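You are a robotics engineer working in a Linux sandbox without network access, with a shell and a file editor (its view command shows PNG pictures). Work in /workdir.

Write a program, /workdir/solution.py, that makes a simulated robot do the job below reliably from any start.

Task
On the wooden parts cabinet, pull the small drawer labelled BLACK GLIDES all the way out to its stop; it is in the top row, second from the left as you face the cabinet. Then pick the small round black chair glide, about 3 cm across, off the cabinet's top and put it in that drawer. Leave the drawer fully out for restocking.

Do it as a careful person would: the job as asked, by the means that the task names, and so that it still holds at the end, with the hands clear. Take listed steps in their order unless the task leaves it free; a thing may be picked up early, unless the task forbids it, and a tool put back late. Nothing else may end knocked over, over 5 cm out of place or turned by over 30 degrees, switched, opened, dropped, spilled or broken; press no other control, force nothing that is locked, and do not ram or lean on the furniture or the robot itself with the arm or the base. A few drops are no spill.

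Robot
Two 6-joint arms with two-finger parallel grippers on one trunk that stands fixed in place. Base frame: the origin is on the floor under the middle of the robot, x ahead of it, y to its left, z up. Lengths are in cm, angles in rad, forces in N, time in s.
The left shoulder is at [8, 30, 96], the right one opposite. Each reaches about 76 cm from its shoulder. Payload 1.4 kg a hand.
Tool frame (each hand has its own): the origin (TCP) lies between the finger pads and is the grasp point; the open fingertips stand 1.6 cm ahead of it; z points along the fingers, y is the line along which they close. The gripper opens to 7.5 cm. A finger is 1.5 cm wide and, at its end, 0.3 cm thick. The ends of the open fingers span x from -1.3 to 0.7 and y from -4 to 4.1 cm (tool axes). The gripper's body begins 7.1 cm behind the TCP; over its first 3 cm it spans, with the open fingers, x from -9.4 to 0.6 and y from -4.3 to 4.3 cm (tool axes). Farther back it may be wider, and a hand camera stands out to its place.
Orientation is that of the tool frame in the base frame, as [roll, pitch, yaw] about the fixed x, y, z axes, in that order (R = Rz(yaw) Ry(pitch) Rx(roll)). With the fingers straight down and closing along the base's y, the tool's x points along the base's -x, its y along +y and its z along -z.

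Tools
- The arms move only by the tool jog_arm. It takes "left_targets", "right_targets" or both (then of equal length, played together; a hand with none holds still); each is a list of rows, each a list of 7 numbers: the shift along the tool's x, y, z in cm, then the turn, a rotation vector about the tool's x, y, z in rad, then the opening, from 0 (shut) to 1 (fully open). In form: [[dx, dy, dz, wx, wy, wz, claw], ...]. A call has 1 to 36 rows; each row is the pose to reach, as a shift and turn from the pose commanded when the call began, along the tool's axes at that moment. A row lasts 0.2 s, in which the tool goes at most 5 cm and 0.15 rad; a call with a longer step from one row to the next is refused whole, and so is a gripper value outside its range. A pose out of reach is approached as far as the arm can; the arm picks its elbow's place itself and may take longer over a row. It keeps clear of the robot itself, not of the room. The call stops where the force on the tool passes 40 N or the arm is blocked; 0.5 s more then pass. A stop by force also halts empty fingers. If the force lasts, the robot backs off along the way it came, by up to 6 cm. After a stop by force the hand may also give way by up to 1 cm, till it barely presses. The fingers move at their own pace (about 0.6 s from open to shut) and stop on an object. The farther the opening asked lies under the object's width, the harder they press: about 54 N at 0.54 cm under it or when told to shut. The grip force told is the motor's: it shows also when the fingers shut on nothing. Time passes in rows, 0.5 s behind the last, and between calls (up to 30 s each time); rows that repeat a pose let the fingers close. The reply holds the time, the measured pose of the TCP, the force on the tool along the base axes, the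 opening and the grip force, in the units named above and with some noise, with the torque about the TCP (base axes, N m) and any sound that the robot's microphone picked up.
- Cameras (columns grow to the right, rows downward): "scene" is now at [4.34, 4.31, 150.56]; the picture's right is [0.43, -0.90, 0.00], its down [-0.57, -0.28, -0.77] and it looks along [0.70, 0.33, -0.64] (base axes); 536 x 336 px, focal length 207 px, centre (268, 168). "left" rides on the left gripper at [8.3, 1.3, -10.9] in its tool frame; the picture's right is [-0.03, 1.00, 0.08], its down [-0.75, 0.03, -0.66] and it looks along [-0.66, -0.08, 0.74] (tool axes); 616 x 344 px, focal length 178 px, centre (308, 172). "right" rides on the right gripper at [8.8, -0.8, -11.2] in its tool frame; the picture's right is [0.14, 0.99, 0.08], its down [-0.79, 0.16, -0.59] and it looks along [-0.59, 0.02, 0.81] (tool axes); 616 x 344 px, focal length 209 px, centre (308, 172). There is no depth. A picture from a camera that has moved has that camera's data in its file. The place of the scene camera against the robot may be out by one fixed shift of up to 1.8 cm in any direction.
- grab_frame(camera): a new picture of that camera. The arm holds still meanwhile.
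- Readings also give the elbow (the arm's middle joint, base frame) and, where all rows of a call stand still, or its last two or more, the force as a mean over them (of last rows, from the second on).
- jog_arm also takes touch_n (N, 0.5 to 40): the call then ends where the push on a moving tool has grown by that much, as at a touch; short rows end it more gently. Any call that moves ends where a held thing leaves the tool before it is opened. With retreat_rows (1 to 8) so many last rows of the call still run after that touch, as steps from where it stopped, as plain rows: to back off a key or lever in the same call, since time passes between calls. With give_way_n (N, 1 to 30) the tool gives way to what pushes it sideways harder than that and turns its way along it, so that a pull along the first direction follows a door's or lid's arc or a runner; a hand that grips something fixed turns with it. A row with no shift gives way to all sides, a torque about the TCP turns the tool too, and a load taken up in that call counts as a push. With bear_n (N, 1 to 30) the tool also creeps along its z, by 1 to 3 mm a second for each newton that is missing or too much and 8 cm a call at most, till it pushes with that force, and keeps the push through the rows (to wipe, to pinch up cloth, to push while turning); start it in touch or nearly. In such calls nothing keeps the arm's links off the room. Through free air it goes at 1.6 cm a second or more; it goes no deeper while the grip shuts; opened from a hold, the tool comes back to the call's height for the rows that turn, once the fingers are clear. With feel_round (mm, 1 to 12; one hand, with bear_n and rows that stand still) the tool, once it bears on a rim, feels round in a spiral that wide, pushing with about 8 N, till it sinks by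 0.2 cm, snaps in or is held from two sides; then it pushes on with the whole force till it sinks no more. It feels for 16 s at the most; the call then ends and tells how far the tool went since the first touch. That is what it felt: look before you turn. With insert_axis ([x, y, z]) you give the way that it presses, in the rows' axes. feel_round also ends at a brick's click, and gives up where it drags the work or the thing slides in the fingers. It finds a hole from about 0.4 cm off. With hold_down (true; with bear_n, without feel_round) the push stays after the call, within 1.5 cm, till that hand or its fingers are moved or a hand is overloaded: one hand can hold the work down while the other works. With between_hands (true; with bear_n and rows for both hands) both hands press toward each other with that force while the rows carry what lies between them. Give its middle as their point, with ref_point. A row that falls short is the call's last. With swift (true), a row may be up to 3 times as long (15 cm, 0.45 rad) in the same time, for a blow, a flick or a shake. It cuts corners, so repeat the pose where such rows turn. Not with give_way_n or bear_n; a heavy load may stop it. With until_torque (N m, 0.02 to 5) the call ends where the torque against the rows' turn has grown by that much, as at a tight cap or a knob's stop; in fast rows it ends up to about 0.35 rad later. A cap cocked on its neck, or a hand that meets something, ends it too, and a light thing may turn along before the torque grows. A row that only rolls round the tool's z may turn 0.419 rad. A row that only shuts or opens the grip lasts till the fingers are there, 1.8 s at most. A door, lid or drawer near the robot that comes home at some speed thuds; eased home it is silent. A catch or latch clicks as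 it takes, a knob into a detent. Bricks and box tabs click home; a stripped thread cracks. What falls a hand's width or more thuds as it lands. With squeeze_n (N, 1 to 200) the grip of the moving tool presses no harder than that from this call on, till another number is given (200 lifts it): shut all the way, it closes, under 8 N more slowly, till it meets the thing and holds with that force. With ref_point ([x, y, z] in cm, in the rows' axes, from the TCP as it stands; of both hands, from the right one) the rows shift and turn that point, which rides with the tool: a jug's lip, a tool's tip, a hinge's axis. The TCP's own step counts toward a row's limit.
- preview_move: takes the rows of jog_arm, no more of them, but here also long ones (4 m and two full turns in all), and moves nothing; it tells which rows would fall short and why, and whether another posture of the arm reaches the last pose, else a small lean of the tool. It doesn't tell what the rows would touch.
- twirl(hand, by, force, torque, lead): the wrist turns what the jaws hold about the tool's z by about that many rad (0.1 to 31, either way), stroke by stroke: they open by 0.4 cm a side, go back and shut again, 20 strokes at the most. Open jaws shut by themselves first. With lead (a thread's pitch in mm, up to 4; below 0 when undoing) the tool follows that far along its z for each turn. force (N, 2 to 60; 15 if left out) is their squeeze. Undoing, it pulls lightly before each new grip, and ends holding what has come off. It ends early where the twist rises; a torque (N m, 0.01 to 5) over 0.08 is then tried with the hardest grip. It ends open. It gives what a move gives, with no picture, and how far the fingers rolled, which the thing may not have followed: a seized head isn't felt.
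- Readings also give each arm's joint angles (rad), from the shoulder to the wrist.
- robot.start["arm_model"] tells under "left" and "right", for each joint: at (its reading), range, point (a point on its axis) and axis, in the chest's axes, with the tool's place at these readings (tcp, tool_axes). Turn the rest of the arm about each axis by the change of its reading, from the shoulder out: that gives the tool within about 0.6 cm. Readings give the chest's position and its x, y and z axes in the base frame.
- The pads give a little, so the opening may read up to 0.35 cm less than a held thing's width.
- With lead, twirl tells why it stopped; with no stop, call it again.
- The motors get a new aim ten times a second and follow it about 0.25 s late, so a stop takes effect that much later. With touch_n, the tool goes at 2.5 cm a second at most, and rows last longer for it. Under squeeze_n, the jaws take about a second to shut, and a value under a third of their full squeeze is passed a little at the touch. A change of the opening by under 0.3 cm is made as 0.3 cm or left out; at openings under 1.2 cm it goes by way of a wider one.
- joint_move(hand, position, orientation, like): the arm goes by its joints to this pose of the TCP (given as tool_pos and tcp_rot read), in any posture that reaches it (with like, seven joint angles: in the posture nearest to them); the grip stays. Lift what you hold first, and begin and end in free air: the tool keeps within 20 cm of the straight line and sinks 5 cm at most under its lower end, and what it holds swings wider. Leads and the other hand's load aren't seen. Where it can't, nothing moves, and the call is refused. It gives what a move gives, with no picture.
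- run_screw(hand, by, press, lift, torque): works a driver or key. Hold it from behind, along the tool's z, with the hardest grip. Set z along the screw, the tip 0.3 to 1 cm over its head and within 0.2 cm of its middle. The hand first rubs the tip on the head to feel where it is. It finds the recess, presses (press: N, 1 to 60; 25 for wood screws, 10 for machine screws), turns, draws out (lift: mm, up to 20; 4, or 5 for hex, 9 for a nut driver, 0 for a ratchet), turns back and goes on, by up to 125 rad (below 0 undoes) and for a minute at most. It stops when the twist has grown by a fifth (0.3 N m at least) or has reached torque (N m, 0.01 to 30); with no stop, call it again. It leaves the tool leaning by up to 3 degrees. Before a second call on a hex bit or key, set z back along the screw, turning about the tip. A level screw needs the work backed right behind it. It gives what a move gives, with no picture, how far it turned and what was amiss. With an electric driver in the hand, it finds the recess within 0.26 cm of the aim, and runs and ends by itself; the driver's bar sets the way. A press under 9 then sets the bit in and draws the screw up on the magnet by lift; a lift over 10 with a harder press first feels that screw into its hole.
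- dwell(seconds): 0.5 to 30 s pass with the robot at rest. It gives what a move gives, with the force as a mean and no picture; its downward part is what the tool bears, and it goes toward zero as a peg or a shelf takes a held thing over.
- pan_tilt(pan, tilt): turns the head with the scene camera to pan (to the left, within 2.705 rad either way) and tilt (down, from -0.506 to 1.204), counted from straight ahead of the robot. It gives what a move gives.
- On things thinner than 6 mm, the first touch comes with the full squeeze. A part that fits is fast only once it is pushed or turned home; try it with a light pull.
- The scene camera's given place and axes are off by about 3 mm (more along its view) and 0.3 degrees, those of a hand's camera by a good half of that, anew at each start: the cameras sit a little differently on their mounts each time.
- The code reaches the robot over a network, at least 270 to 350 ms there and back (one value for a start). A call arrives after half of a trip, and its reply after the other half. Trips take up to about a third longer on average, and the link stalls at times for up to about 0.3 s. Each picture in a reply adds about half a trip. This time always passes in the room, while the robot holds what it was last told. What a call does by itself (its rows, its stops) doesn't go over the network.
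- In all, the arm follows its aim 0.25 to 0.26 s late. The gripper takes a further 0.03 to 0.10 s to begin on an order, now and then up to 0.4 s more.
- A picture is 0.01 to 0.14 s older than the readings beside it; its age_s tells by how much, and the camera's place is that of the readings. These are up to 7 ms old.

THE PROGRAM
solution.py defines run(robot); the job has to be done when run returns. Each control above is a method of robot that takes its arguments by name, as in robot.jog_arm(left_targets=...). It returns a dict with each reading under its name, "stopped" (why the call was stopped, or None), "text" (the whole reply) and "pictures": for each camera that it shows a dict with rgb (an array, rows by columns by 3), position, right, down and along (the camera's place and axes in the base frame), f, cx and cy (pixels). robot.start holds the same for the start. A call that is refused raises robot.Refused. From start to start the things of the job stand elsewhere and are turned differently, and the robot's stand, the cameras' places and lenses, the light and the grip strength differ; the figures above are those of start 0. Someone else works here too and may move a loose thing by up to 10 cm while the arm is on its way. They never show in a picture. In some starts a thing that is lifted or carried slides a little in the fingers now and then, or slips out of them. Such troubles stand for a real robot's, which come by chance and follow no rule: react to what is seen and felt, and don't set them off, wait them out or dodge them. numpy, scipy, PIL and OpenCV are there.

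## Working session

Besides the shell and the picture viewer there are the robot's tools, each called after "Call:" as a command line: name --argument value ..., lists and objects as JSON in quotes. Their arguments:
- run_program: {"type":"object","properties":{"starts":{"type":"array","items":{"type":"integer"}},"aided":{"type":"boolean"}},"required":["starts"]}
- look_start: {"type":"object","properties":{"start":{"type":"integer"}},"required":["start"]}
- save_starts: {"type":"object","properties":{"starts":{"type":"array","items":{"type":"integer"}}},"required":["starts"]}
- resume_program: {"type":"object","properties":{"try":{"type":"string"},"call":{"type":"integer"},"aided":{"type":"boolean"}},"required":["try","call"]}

Start 0 reads:
t: 0.0
left_tool_pos: [30.36, 30.11, 88.65]
left_tcp_rot: [3.134, -0.007, 3.138]
left_contact_force: [-0.1, 0.7, -0.1]
left_wrist_torque: [-0.02, 0.02, -0.01]
left_width: 7.5
left_grasp_force: 0.1
left_joint angles: [0.0, 0.136, 0.0, 2.061, 0.949, 1.578, -0.003]
left_elbow: [11.61, 29.99, 122.19]
right_tool_pos: [39.61, -30.29, 88.44]
right_tcp_rot: [-3.135, -0.003, 3.141]
right_contact_force: [-0.3, 0.3, -0.1]
right_wrist_torque: [-0.02, 0.01, -0.01]
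right_width: 7.5
right_grasp_force: 0.0
right_joint angles: [-0.005, 0.468, 0.0, 1.63, 1.047, 1.578, -0.005]
right_elbow: [19.9, -30.1, 119.6]
chest position: [-0.01, 0.0, 96.0]
chest axes: [[1.0, 0.0, 0.0], [0.0, 1.0, 0.0], [0.0, 0.0, 1.0]]
head pan, tilt: [0.449, 0.689]
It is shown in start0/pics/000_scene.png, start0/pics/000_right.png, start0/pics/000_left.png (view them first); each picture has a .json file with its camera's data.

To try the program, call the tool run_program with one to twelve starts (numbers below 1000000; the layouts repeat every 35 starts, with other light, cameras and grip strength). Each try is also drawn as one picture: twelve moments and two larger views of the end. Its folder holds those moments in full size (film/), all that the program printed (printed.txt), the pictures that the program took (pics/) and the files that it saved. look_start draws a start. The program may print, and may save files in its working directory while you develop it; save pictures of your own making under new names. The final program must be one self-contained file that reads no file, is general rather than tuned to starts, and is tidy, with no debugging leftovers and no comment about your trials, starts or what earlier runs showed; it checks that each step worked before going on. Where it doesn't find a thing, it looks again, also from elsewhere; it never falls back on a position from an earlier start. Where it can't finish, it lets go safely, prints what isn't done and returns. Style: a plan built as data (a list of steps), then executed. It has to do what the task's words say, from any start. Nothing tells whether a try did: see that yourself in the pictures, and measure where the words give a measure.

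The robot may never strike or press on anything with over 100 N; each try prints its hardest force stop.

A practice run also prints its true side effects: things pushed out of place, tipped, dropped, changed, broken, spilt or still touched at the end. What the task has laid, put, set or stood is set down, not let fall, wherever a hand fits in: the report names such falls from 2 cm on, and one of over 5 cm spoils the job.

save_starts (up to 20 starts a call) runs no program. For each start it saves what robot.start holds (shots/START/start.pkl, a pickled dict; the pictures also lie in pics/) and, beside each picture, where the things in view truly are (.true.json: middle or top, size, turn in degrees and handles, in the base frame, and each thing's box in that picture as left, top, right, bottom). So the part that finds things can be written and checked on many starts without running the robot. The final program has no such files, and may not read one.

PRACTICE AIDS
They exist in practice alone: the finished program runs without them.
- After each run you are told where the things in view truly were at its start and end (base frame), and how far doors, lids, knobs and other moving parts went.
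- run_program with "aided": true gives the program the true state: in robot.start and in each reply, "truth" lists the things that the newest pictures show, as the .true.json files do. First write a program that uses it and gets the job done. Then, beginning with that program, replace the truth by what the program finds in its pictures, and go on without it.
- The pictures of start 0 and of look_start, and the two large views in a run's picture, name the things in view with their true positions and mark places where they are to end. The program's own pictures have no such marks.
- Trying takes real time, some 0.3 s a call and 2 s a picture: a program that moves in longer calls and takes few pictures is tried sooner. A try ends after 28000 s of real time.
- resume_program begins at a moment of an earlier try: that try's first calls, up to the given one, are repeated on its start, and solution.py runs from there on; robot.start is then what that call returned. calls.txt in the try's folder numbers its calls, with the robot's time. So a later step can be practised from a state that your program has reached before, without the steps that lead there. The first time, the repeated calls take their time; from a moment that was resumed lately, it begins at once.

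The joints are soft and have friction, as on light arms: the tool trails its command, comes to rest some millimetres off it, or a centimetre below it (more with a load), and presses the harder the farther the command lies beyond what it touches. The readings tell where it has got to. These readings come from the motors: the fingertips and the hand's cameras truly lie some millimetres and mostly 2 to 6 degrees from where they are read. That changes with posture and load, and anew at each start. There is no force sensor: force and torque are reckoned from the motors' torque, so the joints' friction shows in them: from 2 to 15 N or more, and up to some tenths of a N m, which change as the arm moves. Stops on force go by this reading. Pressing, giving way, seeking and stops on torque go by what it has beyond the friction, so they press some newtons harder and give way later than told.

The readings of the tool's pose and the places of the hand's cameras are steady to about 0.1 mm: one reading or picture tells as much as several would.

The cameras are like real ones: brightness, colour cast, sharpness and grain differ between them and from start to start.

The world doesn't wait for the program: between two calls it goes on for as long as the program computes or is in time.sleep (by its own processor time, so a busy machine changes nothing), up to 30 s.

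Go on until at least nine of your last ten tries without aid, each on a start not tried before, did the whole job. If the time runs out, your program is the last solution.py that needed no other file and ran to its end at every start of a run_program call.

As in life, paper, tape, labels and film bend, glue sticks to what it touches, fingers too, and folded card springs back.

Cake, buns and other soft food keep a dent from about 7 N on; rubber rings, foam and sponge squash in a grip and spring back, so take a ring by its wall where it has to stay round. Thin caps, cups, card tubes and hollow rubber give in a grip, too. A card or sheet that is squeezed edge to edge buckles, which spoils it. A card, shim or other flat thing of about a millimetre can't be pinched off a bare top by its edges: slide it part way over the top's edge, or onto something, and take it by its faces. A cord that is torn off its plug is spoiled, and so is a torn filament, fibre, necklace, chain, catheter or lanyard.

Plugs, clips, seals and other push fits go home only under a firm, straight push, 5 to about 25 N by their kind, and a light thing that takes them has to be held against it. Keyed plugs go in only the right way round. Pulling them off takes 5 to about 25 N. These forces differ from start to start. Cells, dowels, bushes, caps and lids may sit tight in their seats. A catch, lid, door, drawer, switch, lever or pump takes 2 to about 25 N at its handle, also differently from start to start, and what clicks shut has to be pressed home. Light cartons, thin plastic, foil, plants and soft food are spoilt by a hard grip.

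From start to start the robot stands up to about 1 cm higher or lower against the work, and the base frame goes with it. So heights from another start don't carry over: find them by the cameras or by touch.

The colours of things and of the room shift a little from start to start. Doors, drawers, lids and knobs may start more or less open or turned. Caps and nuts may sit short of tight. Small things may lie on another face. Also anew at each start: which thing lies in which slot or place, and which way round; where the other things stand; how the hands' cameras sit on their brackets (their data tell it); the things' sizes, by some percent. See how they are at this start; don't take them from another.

```bash
cd /workdir; ls -laR . | head -50; for f in start0/pics/*.json; do echo $f; cat $f; echo; done; nproc; python3 -c "import cv2, scipy, numpy; print(cv2.__version__, scipy.__version__, numpy.__version__)"
```

```text
.:
total 16
drwxr-xr-x  4 agent agent 4096 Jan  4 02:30 .
drwxr-xr-x 22 root  root  4096 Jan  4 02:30 ..
drwxr-xr-x  2 agent agent 4096 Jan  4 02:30 pics
drwxr-xr-x  3 agent agent 4096 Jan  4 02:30 start0

./pics:
total 8
drwxr-xr-x 2 agent agent 4096 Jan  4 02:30 .
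drwxr-xr-x 4 agent agent 4096 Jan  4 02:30 ..

./start0:
total 12
drwxr-xr-x 3 agent agent 4096 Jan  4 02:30 .
drwxr-xr-x 4 agent agent 4096 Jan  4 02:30 ..
drwxr-xr-x 2 agent agent 4096 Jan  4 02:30 pics

./start0/pics:
total 928
drwxr-xr-x 2 agent agent   4096 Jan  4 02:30 .
drwxr-xr-x 3 agent agent   4096 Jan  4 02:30 ..
-rw-r--r-- 1 agent agent    194 Jan  1  1970 000_left.json
-rw-r--r-- 1 agent agent 328309 Jan  1  1970 000_left.png
-rw-r--r-- 1 agent agent    195 Jan  1  1970 000_right.json
-rw-r--r-- 1 agent agent 286805 Jan  1  1970 000_right.png
-rw-r--r-- 1 agent agent    190 Jan  1  1970 000_scene.json
-rw-r--r-- 1 agent agent 303218 Jan  1  1970 000_scene.png
start0/pics/000_left.json
{"position": [22.23, 31.21, 99.58], "right": [0.0357, 0.9968, -0.0709], "down": [0.7531, 0.0197, 0.6576], "along": [0.6569, -0.0769, -0.75], "f": 178.0, "cx": 308.0, "cy": 172.0, "age_s": 0.094}
start0/pics/000_right.json
{"position": [30.89, -31.02, 99.69], "right": [-0.1442, 0.986, -0.0841], "down": [0.7953, 0.166, 0.5829], "along": [0.5888, 0.0172, -0.8082], "f": 209.3, "cx": 308.0, "cy": 172.0, "age_s": 0.098}
start0/pics/000_scene.json
{"position": [4.34, 4.31, 150.56], "right": [0.4339, -0.901, 0.0], "down": [-0.573, -0.276, -0.7717], "along": [0.6953, 0.3349, -0.636], "f": 207.0, "cx": 268.0, "cy": 168.0, "age_s": 0.072}
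2
4.12.0 1.16.1 2.3.5
```

View /workdir/start0/pics/000_scene.png

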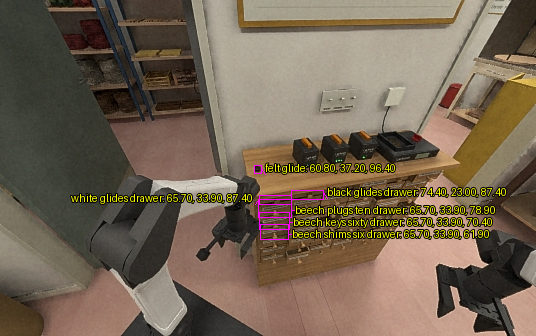

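View /workdir/start0/pics/000_left.png

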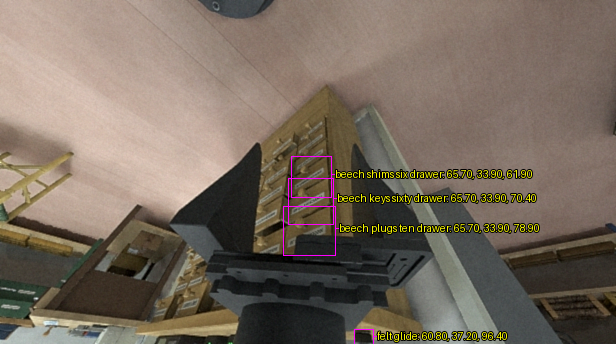

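View /workdir/start0/pics/000_right.png

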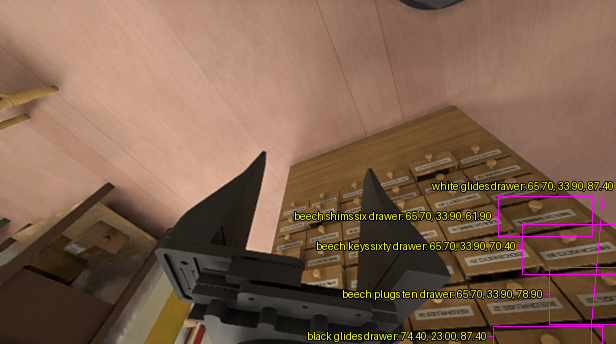

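Call:
save_starts --starts '[0,1,2,3,4,5,6,7,8,9,10,11,12,13,14,15,16,17,18,19]'

```text
shots/0: start.pkl, pics/000_scene.true.json, pics/000_right.true.json, pics/000_left.true.json
shots/1: start.pkl, pics/000_scene.true.json, pics/000_right.true.json, pics/000_left.true.json
shots/2: start.pkl, pics/000_scene.true.json, pics/000_right.true.json, pics/000_left.true.json
shots/3: start.pkl, pics/000_scene.true.json, pics/000_right.true.json, pics/000_left.true.json
shots/4: start.pkl, pics/000_scene.true.json, pics/000_right.true.json, pics/000_left.true.json
shots/5: start.pkl, pics/000_scene.true.json, pics/000_right.true.json, pics/000_left.true.json
shots/6: start.pkl, pics/000_scene.true.json, pics/000_right.true.json, pics/000_left.true.json
shots/7: start.pkl, pics/000_scene.true.json, pics/000_right.true.json, pics/000_left.true.json
shots/8: start.pkl, pics/000_scene.true.json, pics/000_right.true.json, pics/000_left.true.json
shots/9: start.pkl, pics/000_scene.true.json, pics/000_right.true.json, pics/000_left.true.json
shots/10: start.pkl, pics/000_scene.true.json, pics/000_right.true.json, pics/000_left.true.json
shots/11: start.pkl, pics/000_scene.true.json, pics/000_right.true.json, pics/000_left.true.json
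shots/12: start.pkl, pics/000_scene.true.json, pics/000_right.true.json, pics/000_left.true.json
shots/13: start.pkl, pics/000_scene.true.json, pics/000_right.true.json, pics/000_left.true.json
shots/14: start.pkl, pics/000_scene.true.json, pics/000_right.true.json, pics/000_left.true.json
shots/15: start.pkl, pics/000_scene.true.json, pics/000_right.true.json, pics/000_left.true.json
shots/16: start.pkl, pics/000_scene.true.json, pics/000_right.true.json, pics/000_left.true.json
shots/17: start.pkl, pics/000_scene.true.json, pics/000_right.true.json, pics/000_left.true.json
shots/18: start.pkl, 
shots/19: start.pkl, pics/000_scene.true.json, pics/000_right.true.json, pics/000_left.true.json
```

Call:
look_start --start 1

```text
t: 0.0
left_tool_pos: [30.55, 30.22, 88.48]
left_tcp_rot: [3.137, 0.0, 3.142]
left_contact_force: [0.1, -0.2, 1.0]
left_wrist_torque: [-0.02, -0.02, 0.01]
left_width: 7.49
left_grasp_force: 0.1
left_joint angles: [-0.003, 0.138, 0.0, 2.065, 0.937, 1.576, -0.003]
left_elbow: [11.62, 29.99, 122.09]
right_tool_pos: [39.79, -30.06, 88.44]
right_tcp_rot: [3.135, 0.004, 3.141]
right_contact_force: [-0.5, -0.3, -0.8]
right_wrist_torque: [0.02, 0.01, -0.01]
right_width: 7.49
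right_grasp_force: 0.1
right_joint angles: [-0.005, 0.468, 0.0, 1.628, 1.042, 1.564, -0.003]
right_elbow: [19.89, -30.1, 119.62]
chest position: [-0.0, 0.01, 96.0]
chest axes: [[1.0, 0.0, 0.0], [0.0, 1.0, 0.0], [0.0, 0.0, 1.0]]
head pan, tilt: [0.408, 0.778]
pictures: runs/002_start1/pics/000_scene.png, runs/002_start1/pics/000_right.png, runs/002_start1/pics/000_left.png
```

Call:
save_starts --starts '[20,21,22,23,24,25,26,27,28,29,30,31,32,33,34]'

```text
shots/20: start.pkl, pics/000_scene.true.json, pics/000_right.true.json, pics/000_left.true.json
shots/21: start.pkl, pics/000_scene.true.json, pics/000_right.true.json, pics/000_left.true.json
shots/22: start.pkl, pics/000_scene.true.json, pics/000_right.true.json, pics/000_left.true.json
shots/23: start.pkl, pics/000_scene.true.json, pics/000_right.true.json, pics/000_left.true.json
shots/24: start.pkl, pics/000_scene.true.json, pics/000_right.true.json, pics/000_left.true.json
shots/25: start.pkl, pics/000_scene.true.json, pics/000_right.true.json, pics/000_left.true.json
shots/26: start.pkl, pics/000_scene.true.json, pics/000_right.true.json, pics/000_left.true.json
shots/27: start.pkl, pics/000_scene.true.json, pics/000_right.true.json, pics/000_left.true.json
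shots/28: start.pkl, pics/000_scene.true.json, pics/000_right.true.json, pics/000_left.true.json
shots/29: start.pkl, pics/000_scene.true.json, pics/000_right.true.json, pics/000_left.true.json
shots/30: start.pkl, pics/000_scene.true.json, pics/000_right.true.json, pics/000_left.true.json
shots/31: start.pkl, pics/000_scene.true.json, pics/000_right.true.json, pics/000_left.true.json
shots/32: start.pkl, pics/000_scene.true.json, pics/000_right.true.json, pics/000_left.true.json
shots/33: start.pkl, pics/000_scene.true.json, pics/000_right.true.json, pics/000_left.true.json
shots/34: start.pkl, pics/000_scene.true.json, pics/000_right.true.json, pics/000_left.true.json
```

```bash
cd /workdir; cat shots/0/pics/000_scene.true.json; echo; ls shots/18 shots/18/pics; python3 -c "
import pickle
d=pickle.load(open('shots/0/start.pkl','rb'))
for k,v in d.items():
    if k!='pictures': print(k,':',v)
print({k:(v if k!='rgb' else v.shape) for k,v in d['pictures']['scene'].items()})
"
```

```text
{"time_s": 0.0, "things": [{"name": "black glides drawer", "centre": [74.4, 23.0, 87.4], "handles": [[64.8, 15.3, 87.3]], "moves": "slides", "axis": [-0.78, -0.62, 0.0], "now": 0.0, "shut_open": [0.0, 16.4], "box": [291, 190, 323, 199]}, {"name": "felt glide", "centre": [60.8, 37.2, 96.4], "size": [2.8, 2.8, 1.7], "yaw": -119.0, "tilt": 0, "foot_top_z": [95.5, 97.2], "box": [254, 165, 261, 173]}, {"name": "white glides drawer", "centre": [65.7, 33.9, 87.4], "handles": [[56.0, 26.2, 87.3]], "moves": "slides", "axis": [-0.78, -0.62, 0.0], "now": 0.0, "shut_open": [0.0, 16.4], "box": [259, 195, 291, 204]}, {"name": "beech plugs ten drawer", "centre": [65.7, 33.9, 78.9], "handles": [[56.0, 26.2, 78.8]], "moves": "slides", "axis": [-0.78, -0.62, 0.0], "now": 0.0, "shut_open": [0.0, 16.4], "box":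 [258, 199, 291, 217]}, {"name": "beech keys sixty drawer", "centre": [65.7, 33.9, 70.4], "handles": [[56.0, 26.2, 70.3]], "moves": "slides", "axis": [-0.78, -0.62, 0.0], "now": 0.0, "shut_open": [0.0, 16.4], "box": [259, 212, 289, 229]}, {"name": "beech shims six drawer", "centre": [65.7, 33.9, 61.9], "handles": [[56.0, 26.2, 61.8]], "moves": "slides", "axis": [-0.78, -0.62, 0.0], "now": 0.0, "shut_open": [0.0, 16.4], "box": [260, 224, 288, 239]}]}
shots/18:
pics
start.pkl

shots/18/pics:
000_left.json
000_left.png
000_right.json
000_right.png
000_scene.json
000_scene.png
stopped : None
text : t: 0.0
left_tool_pos: [30.36, 30.11, 88.65]
left_tcp_rot: [3.134, -0.007, 3.138]
left_contact_force: [-0.1, 0.7, -0.1]
left_wrist_torque: [-0.02, 0.02, -0.01]
left_width: 7.5
left_grasp_force: 0.1
left_joint angles: [0.0, 0.136, 0.0, 2.061, 0.949, 1.578, -0.003]
left_elbow: [11.61, 29.99, 122.19]
right_tool_pos: [39.61, -30.29, 88.44]
right_tcp_rot: [-3.135, -0.003, 3.141]
right_contact_force: [-0.3, 0.3, -0.1]
right_wrist_torque: [-0.02, 0.01, -0.01]
right_width: 7.5
right_grasp_force: 0.0
right_joint angles: [-0.005, 0.468, 0.0, 1.63, 1.047, 1.578, -0.005]
right_elbow: [19.9, -30.1, 119.6]
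chest position: [-0.01, 0.0, 96.0]
chest axes: [[1.0, 0.0, 0.0], [0.0, 1.0, 0.0], [0.0, 0.0, 1.0]]
head pan, tilt: [0.449, 0.689]
t : 0.0
left_tool_pos : [30.36, 30.11, 88.65]
left_tcp_rot : [3.134, -0.007, 3.138]
left_contact_force : [-0.1, 0.7, -0.1]
left_wrist_torque : [-0.02, 0.02, -0.01]
left_width : 7.5
left_grasp_force : 0.1
left_joint angles : [0.0, 0.136, 0.0, 2.061, 0.949, 1.578, -0.003]
left_elbow : [11.61, 29.99, 122.19]
right_tool_pos : [39.61, -30.29, 88.44]
right_tcp_rot : [-3.135, -0.003, 3.141]
right_contact_force : [-0.3, 0.3, -0.1]
right_wrist_torque : [-0.02, 0.01, -0.01]
right_width : 7.5
right_grasp_force : 0.0
right_joint angles : [-0.005, 0.468, 0.0, 1.63, 1.047, 1.578, -0.005]
right_elbow : [19.9, -30.1, 119.6]
chest position : [-0.01, 0.0, 96.0]
chest axes : [[1.0, 0.0, 0.0], [0.0, 1.0, 0.0], [0.0, 0.0, 1.0]]
head pan, tilt : [0.449, 0.689]
arm_model : {'left': {'at': [0.0007, 0.13614, 0.0, 2.06158, 0.95016, 1.57848, -0.00332], 'range': [[-2.58309, 3.01942], [-1.53589, 2.05949], [0.0, 0.0], [0.03491, 3.05433], [-1.53589, 1.53589], [0.03491, 3.10669], [-2.05949, 2.05949]], 'point': [[6.0, 30.0, -4.09], [8.0, 30.0, 0.0], [8.0, 30.0, 0.0], [11.58, 29.99, 26.16], [34.94, 29.98, 16.64], [38.85, 29.98, 9.21], [34.87, 30.01, 5.71]], 'axis': [[0.0, 0.0, -1.0], [0.0007, 1.0, 0.0], [0.0, 0.0, 0.0], [0.0007, 1.0, 0.0], [0.0007, 1.0, 0.0], [1.0, -0.0007, -0.0065], [0.0065, -0.0076, 1.0]], 'slides': [False, False, False, False, False, False, False], 'tcp': [30.39, 30.12, -7.36], 'tool_axes': [[-1.0, 0.0041, 0.0065], [0.0041, 1.0, 0.0076], [-0.0065, 0.0076, -1.0]]}, 'right': {'at': [-0.00489, 0.46722, 0.0, 1.63031, 1.04772, 1.5783, -0.00559], 'range': [[-2.58309, 3.01942], [-1.53589, 2.05949], [0.0, 0.0], [0.03491, 3.05433], [-1.53589, 1.53589], [0.03491, 3.10669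], [-2.05949, 2.05949]], 'point': [[6.0, -30.0, -4.09], [8.0, -30.01, 0.0], [8.0, -30.01, 0.0], [19.89, -30.06, 23.57], [44.08, -30.18, 16.44], [48.01, -30.2, 9.03], [44.04, -30.21, 5.51]], 'axis': [[0.0, 0.0, 1.0], [0.0048, 1.0, 0.0], [0.0, 0.0, 0.0], [0.0048, 1.0, 0.0], [0.0048, 1.0, 0.0], [-1.0, 0.0048, 0.0037], [-0.0037, -0.0075, -1.0]], 'slides': [False, False, False, False, False, False, False], 'tcp': [39.6, -30.31, -7.57], 'tool_axes': [[-1.0, -0.0007, 0.0037], [-0.0007, 1.0, -0.0074], [-0.0037, -0.0075, -1.0]]}}
{'position': array([  4.34,   4.31, 150.56]), 'right': array([ 0.4339, -0.901 ,  0.    ]), 'down': array([-0.573 , -0.276 , -0.7717]), 'along': array([ 0.6953,  0.3349, -0.636 ]), 'f': 207.0, 'cx': 268.0, 'cy': 168.0, 'age_s': 0.072, 'rgb': (336, 536, 3)}
```

```bash
cd /workdir; cat > summ.py <<'E'
import pickle, json, os, numpy as np
from PIL import Image
ims=[]
for s in range(35):
    d=pickle.load(open(f'shots/{s}/start.pkl','rb'))
    th={}
    for c in ['scene','left','right']:
        p=f'shots/{s}/pics/000_{c}.true.json'
        if os.path.exists(p):
            for t in json.load(open(p))['things']: th[t['name']]=t
    dr=th.get('black glides drawer'); g=th.get('felt glide')
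    sc=d['pictures']['scene']
    print(s, 'H',dr and dr['handles'], dr and round(np.degrees(np.arctan2(-dr['axis'][1],-dr['axis'][0]))), dr and (dr['now'],dr['shut_open'][1]), 'G',g and (g['centre'],g['size'],g['tilt']), d['head pan, tilt'], sc['f'], sc['rgb'].shape[:2], d['pictures']['left']['f'], d['pictures']['right']['f'], d['left_tool_pos'], d['right_tool_pos'], len(th))
    ims.append(sc['rgb'])
for k in range(0,35,9):
    sub=ims[k:k+9]
    W=Image.new('RGB',(536*3,336*3))
    for i,im in enumerate(sub): W.paste(Image.fromarray(im),((i%3)*536,(i//3)*336))
    W.save(f'pics/m{k}.png')
E
python3 summ.py
```

```text
0 H [[64.8, 15.3, 87.3]] 38 (0.0, 16.4) G ([60.8, 37.2, 96.4], [2.8, 2.8, 1.7], 0) [0.449, 0.689] 207.0 (336, 536) 178.0 209.3 [30.36, 30.11, 88.65] [39.61, -30.29, 88.44] 6
1 H [[57.2, 24.5, 88.1]] 39 (2.57, 16.4) G ([60.5, 40.4, 97.2], [2.7, 2.7, 1.5], 0) [0.408, 0.778] 242.9 (336, 536) 187.6 188.5 [30.55, 30.22, 88.48] [39.79, -30.06, 88.44] 10
2 H [[64.1, -2.8, 88.1]] 41 (2.57, 16.4) G ([62.5, 9.4, 97.1], [2.9, 2.9, 1.5], 0) [0.319, 0.888] 228.0 (336, 536) 210.9 176.7 [39.68, 29.99, 88.54] [39.75, -29.71, 88.41] 9
3 H [[50.5, -3.0, 87.2]] 2 (2.57, 16.4) G ([60.6, 10.5, 96.3], [2.6, 2.6, 1.7], 0) [0.218, 0.82] 231.1 (336, 536) 203.1 204.4 [39.83, 30.14, 88.59] [39.8, -30.16, 88.49] 14
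4 H [[61.8, 22.7, 87.0]] 46 (2.89, 16.4) G ([61.4, 42.1, 96.0], [2.7, 2.7, 1.5], 0) [0.408, 0.637] 216.1 (336, 536) 172.6 172.8 [30.81, 30.21, 88.48] [39.65, -29.97, 88.41] 9
5 H [[58.2, 4.0, 86.5]] 84 (3.03, 16.4) G ([41.1, 19.4, 95.5], [2.9, 2.9, 1.5], 0) [0.466, 0.813] 223.5 (336, 536) 186.3 211.3 [39.82, 29.96, 103.61] [39.77, -29.78, 88.43] 12
6 H [[46.7, 1.3, 87.9]] -4 (3.0, 16.4) G ([54.6, 8.8, 97.0], [2.6, 2.6, 1.7], 0) [-0.005, 1.031] 207.0 (336, 536) 206.8 190.7 [30.57, 29.78, 88.43] [29.01, -37.45, 88.4] 14
7 H [[56.4, 0.9, 87.1]] 5 (0.0, 16.4) G ([54.4, 21.4, 96.2], [2.7, 2.7, 1.6], 0) [0.126, 0.918] 217.9 (336, 536) 212.2 212.5 [39.94, 30.1, 88.48] [39.69, -30.07, 88.45] 14
8 H [[52.1, 2.8, 86.5]] 7 (2.94, 16.4) G ([56.1, 24.4, 95.6], [2.6, 2.6, 1.7], 0) [0.353, 0.829] 219.8 (336, 536) 209.3 198.5 [30.56, 29.97, 88.58] [39.76, -29.98, 88.54] 13
9 H [[59.2, 22.2, 88.2]] 89 (0.0, 16.4) G ([50.4, 30.4, 97.3], [2.6, 2.6, 1.6], 0) [0.166, 0.768] 241.6 (336, 536) 178.0 179.2 [49.28, 29.63, 103.47] [39.8, -29.7, 88.45] 13
10 H [[56.4, -0.2, 86.6]] 41 (0.0, 16.4) G ([59.4, 13.7, 95.6], [2.8, 2.8, 1.6], 0) [0.279, 0.723] 235.9 (336, 536) 171.0 185.8 [30.56, 30.1, 88.48] [39.72, -30.07, 88.42] 12
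11 H [[54.2, -0.2, 88.0]] 45 (3.1, 16.4) G ([49.4, 11.0, 97.1], [2.5, 2.5, 1.5], 0) [0.272, 0.867] 239.7 (336, 536) 174.3 197.8 [30.57, 29.99, 88.47] [39.88, -29.89, 88.45] 12
12 H [[60.2, -7.5, 87.1]] -41 (0.0, 16.4) G ([74.9, 0.5, 96.2], [2.8, 2.8, 1.6], 0) [0.202, 0.721] 236.2 (336, 536) 205.1 173.0 [30.52, 30.0, 103.3] [23.69, -46.33, 103.44] 13
13 H [[56.3, -0.8, 86.2]] 52 (0.0, 16.4) G ([58.2, 25.7, 95.3], [2.9, 2.9, 1.5], 0) [0.401, 0.955] 223.1 (336, 536) 187.4 188.0 [30.51, 29.98, 88.54] [39.72, -29.99, 88.56] 13
14 H [[49.4, 0.9, 87.8]] 51 (0.0, 16.4) G ([53.3, 26.9, 96.9], [2.8, 2.8, 1.7], 0) [0.501, 0.845] 227.7 (336, 536) 192.3 174.6 [23.8, 46.08, 103.39] [39.84, -29.89, 88.42] 8
15 H [[52.6, 1.0, 87.8]] -5 (0.0, 16.4) G None [-0.216, 0.808] 200.5 (336, 536) 208.7 174.0 [39.31, 29.7, 89.11] [30.58, -30.04, 88.44] 15
16 H [[51.0, -1.7, 86.5]] -4 (0.0, 16.4) G ([59.7, 15.5, 95.6], [2.7, 2.7, 1.7], 0) [0.01, 0.737] 203.4 (336, 536) 178.8 172.1 [39.7, 29.99, 88.48] [30.64, -30.03, 88.46] 15
17 H [[45.2, 0.6, 86.8]] 3 (0.0, 16.4) G ([56.3, 17.5, 95.9], [2.5, 2.5, 1.7], 0) [0.087, 0.869] 234.3 (336, 536) 212.0 196.7 [30.3, 29.96, 89.39] [30.65, -30.17, 88.46] 15
18 H None None None G None [-0.147, 0.838] 205.1 (336, 536) 189.9 185.7 [39.49, 29.91, 88.65] [39.79, -29.97, 88.53] 0
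19 H [[64.0, 23.4, 87.8]] 87 (2.68, 16.4) G None [0.557, 0.918] 269.6 (336, 536) 207.1 195.1 [30.03, 24.33, 88.52] [39.62, -30.06, 88.4] 11
20 H [[47.3, 31.8, 88.1]] 39 (2.59, 16.4) G ([56.0, 43.3, 97.1], [2.7, 2.7, 1.6], 0) [0.754, 0.674] 241.4 (336, 536) 177.3 176.6 [18.61, 62.26, 88.66] [39.73, -29.75, 88.42] 6
21 H [[58.2, 21.1, 86.5]] 48 (0.0, 16.4) G ([62.7, 41.9, 95.6], [2.7, 2.7, 1.5], 0) [0.709, 0.883] 238.4 (336, 536) 199.1 197.7 [29.98, 24.6, 88.49] [39.38, -30.09, 88.43] 10
22 H [[48.0, -1.6, 86.8]] -6 (3.16, 16.4) G ([59.2, 1.8, 95.9], [2.7, 2.7, 1.6], 0) [0.415, 0.852] 230.0 (336, 536) 212.7 206.2 [39.86, 29.93, 88.55] [30.63, -29.77, 88.47] 15
23 H [[63.0, 43.7, 88.0]] 94 (2.78, 16.4) G ([42.8, 57.2, 97.1], [2.6, 2.6, 1.6], 0) [0.597, 0.482] 246.1 (336, 536) 187.6 173.3 [16.06, 53.82, 88.47] [39.79, -30.07, 88.44] 7
24 H [[42.1, 27.8, 87.0]] 40 (0.0, 16.4) G ([52.6, 55.4, 96.1], [2.8, 2.8, 1.7], 0) [0.812, 0.829] 256.2 (336, 536) 190.0 196.3 [23.84, 46.18, 103.45] [39.77, -30.01, 88.45] 9
25 H [[57.8, 6.4, 87.1]] 41 (0.0, 16.4) G ([58.8, 25.0, 96.2], [2.7, 2.7, 1.6], 0) [0.185, 0.944] 237.4 (336, 536) 213.2 207.8 [30.26, 29.74, 89.16] [39.65, -30.31, 88.39] 11
26 H [[53.8, -9.2, 87.4]] -41 (2.78, 16.4) G ([68.3, 4.8, 96.5], [2.7, 2.7, 1.7], 0) [0.019, 0.867] 272.2 (336, 536) 201.1 197.4 [31.15, 30.08, 103.31] [23.82, -46.2, 103.44] 14
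27 H [[53.3, 3.3, 88.2]] 1 (0.0, 16.4) G ([63.9, 18.6, 97.2], [2.6, 2.6, 1.6], 0) [-0.075, 0.929] 254.5 (336, 536) 209.1 198.8 [39.76, 29.93, 88.58] [30.69, -30.04, 88.47] 14
28 H [[66.2, 24.7, 86.7]] 50 (0.0, 16.4) G ([65.6, 47.9, 95.8], [2.9, 2.9, 1.6], 0) [0.6, 0.84] 213.3 (336, 536) 203.3 189.4 [30.17, 30.16, 88.76] [39.81, -29.94, 88.44] 7
29 H [[52.2, -12.9, 87.7]] 39 (2.93, 16.4) G ([56.6, 11.2, 96.8], [2.6, 2.6, 1.6], 0) [-0.058, 0.78] 247.7 (336, 536) 171.7 172.5 [30.83, 29.96, 88.55] [39.74, -30.24, 88.43] 15
30 H [[65.8, 18.6, 86.2]] 84 (0.0, 16.4) G ([53.0, 42.3, 95.4], [2.6, 2.6, 1.7], 0) [0.674, 0.672] 250.3 (336, 536) 204.7 194.3 [30.59, 30.0, 88.52] [39.81, -29.81, 88.43] 12
31 H [[57.5, -12.7, 87.5]] -6 (3.14, 16.4) G ([65.0, 7.0, 96.6], [2.7, 2.7, 1.7], 0) [0.253, 0.986] 237.0 (336, 536) 184.7 198.4 [39.31, 29.7, 88.88] [39.6, -30.06, 88.38] 14
32 H [[53.6, -5.8, 86.5]] -1 (0.0, 16.4) G ([55.1, 9.9, 95.6], [2.8, 2.8, 1.7], 0) [0.161, 0.745] 200.0 (336, 536) 191.3 212.2 [39.8, 29.74, 88.59] [30.24, -29.77, 88.46] 14
33 H [[47.4, 0.6, 86.6]] 42 (0.0, 16.4) G ([45.1, 24.8, 95.6], [2.5, 2.5, 1.5], 0) [0.394, 0.782] 252.9 (336, 536) 185.6 177.6 [29.2, 37.65, 88.45] [39.51, -30.22, 88.44] 14
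34 H [[48.1, -7.6, 87.0]] -1 (2.8, 16.4) G ([55.6, 6.1, 96.1], [2.9, 2.9, 1.6], 0) [-0.131, 0.916] 238.3 (336, 536) 201.8 186.9 [39.79, 29.8, 88.59] [30.29, -29.81, 88.43] 14
```

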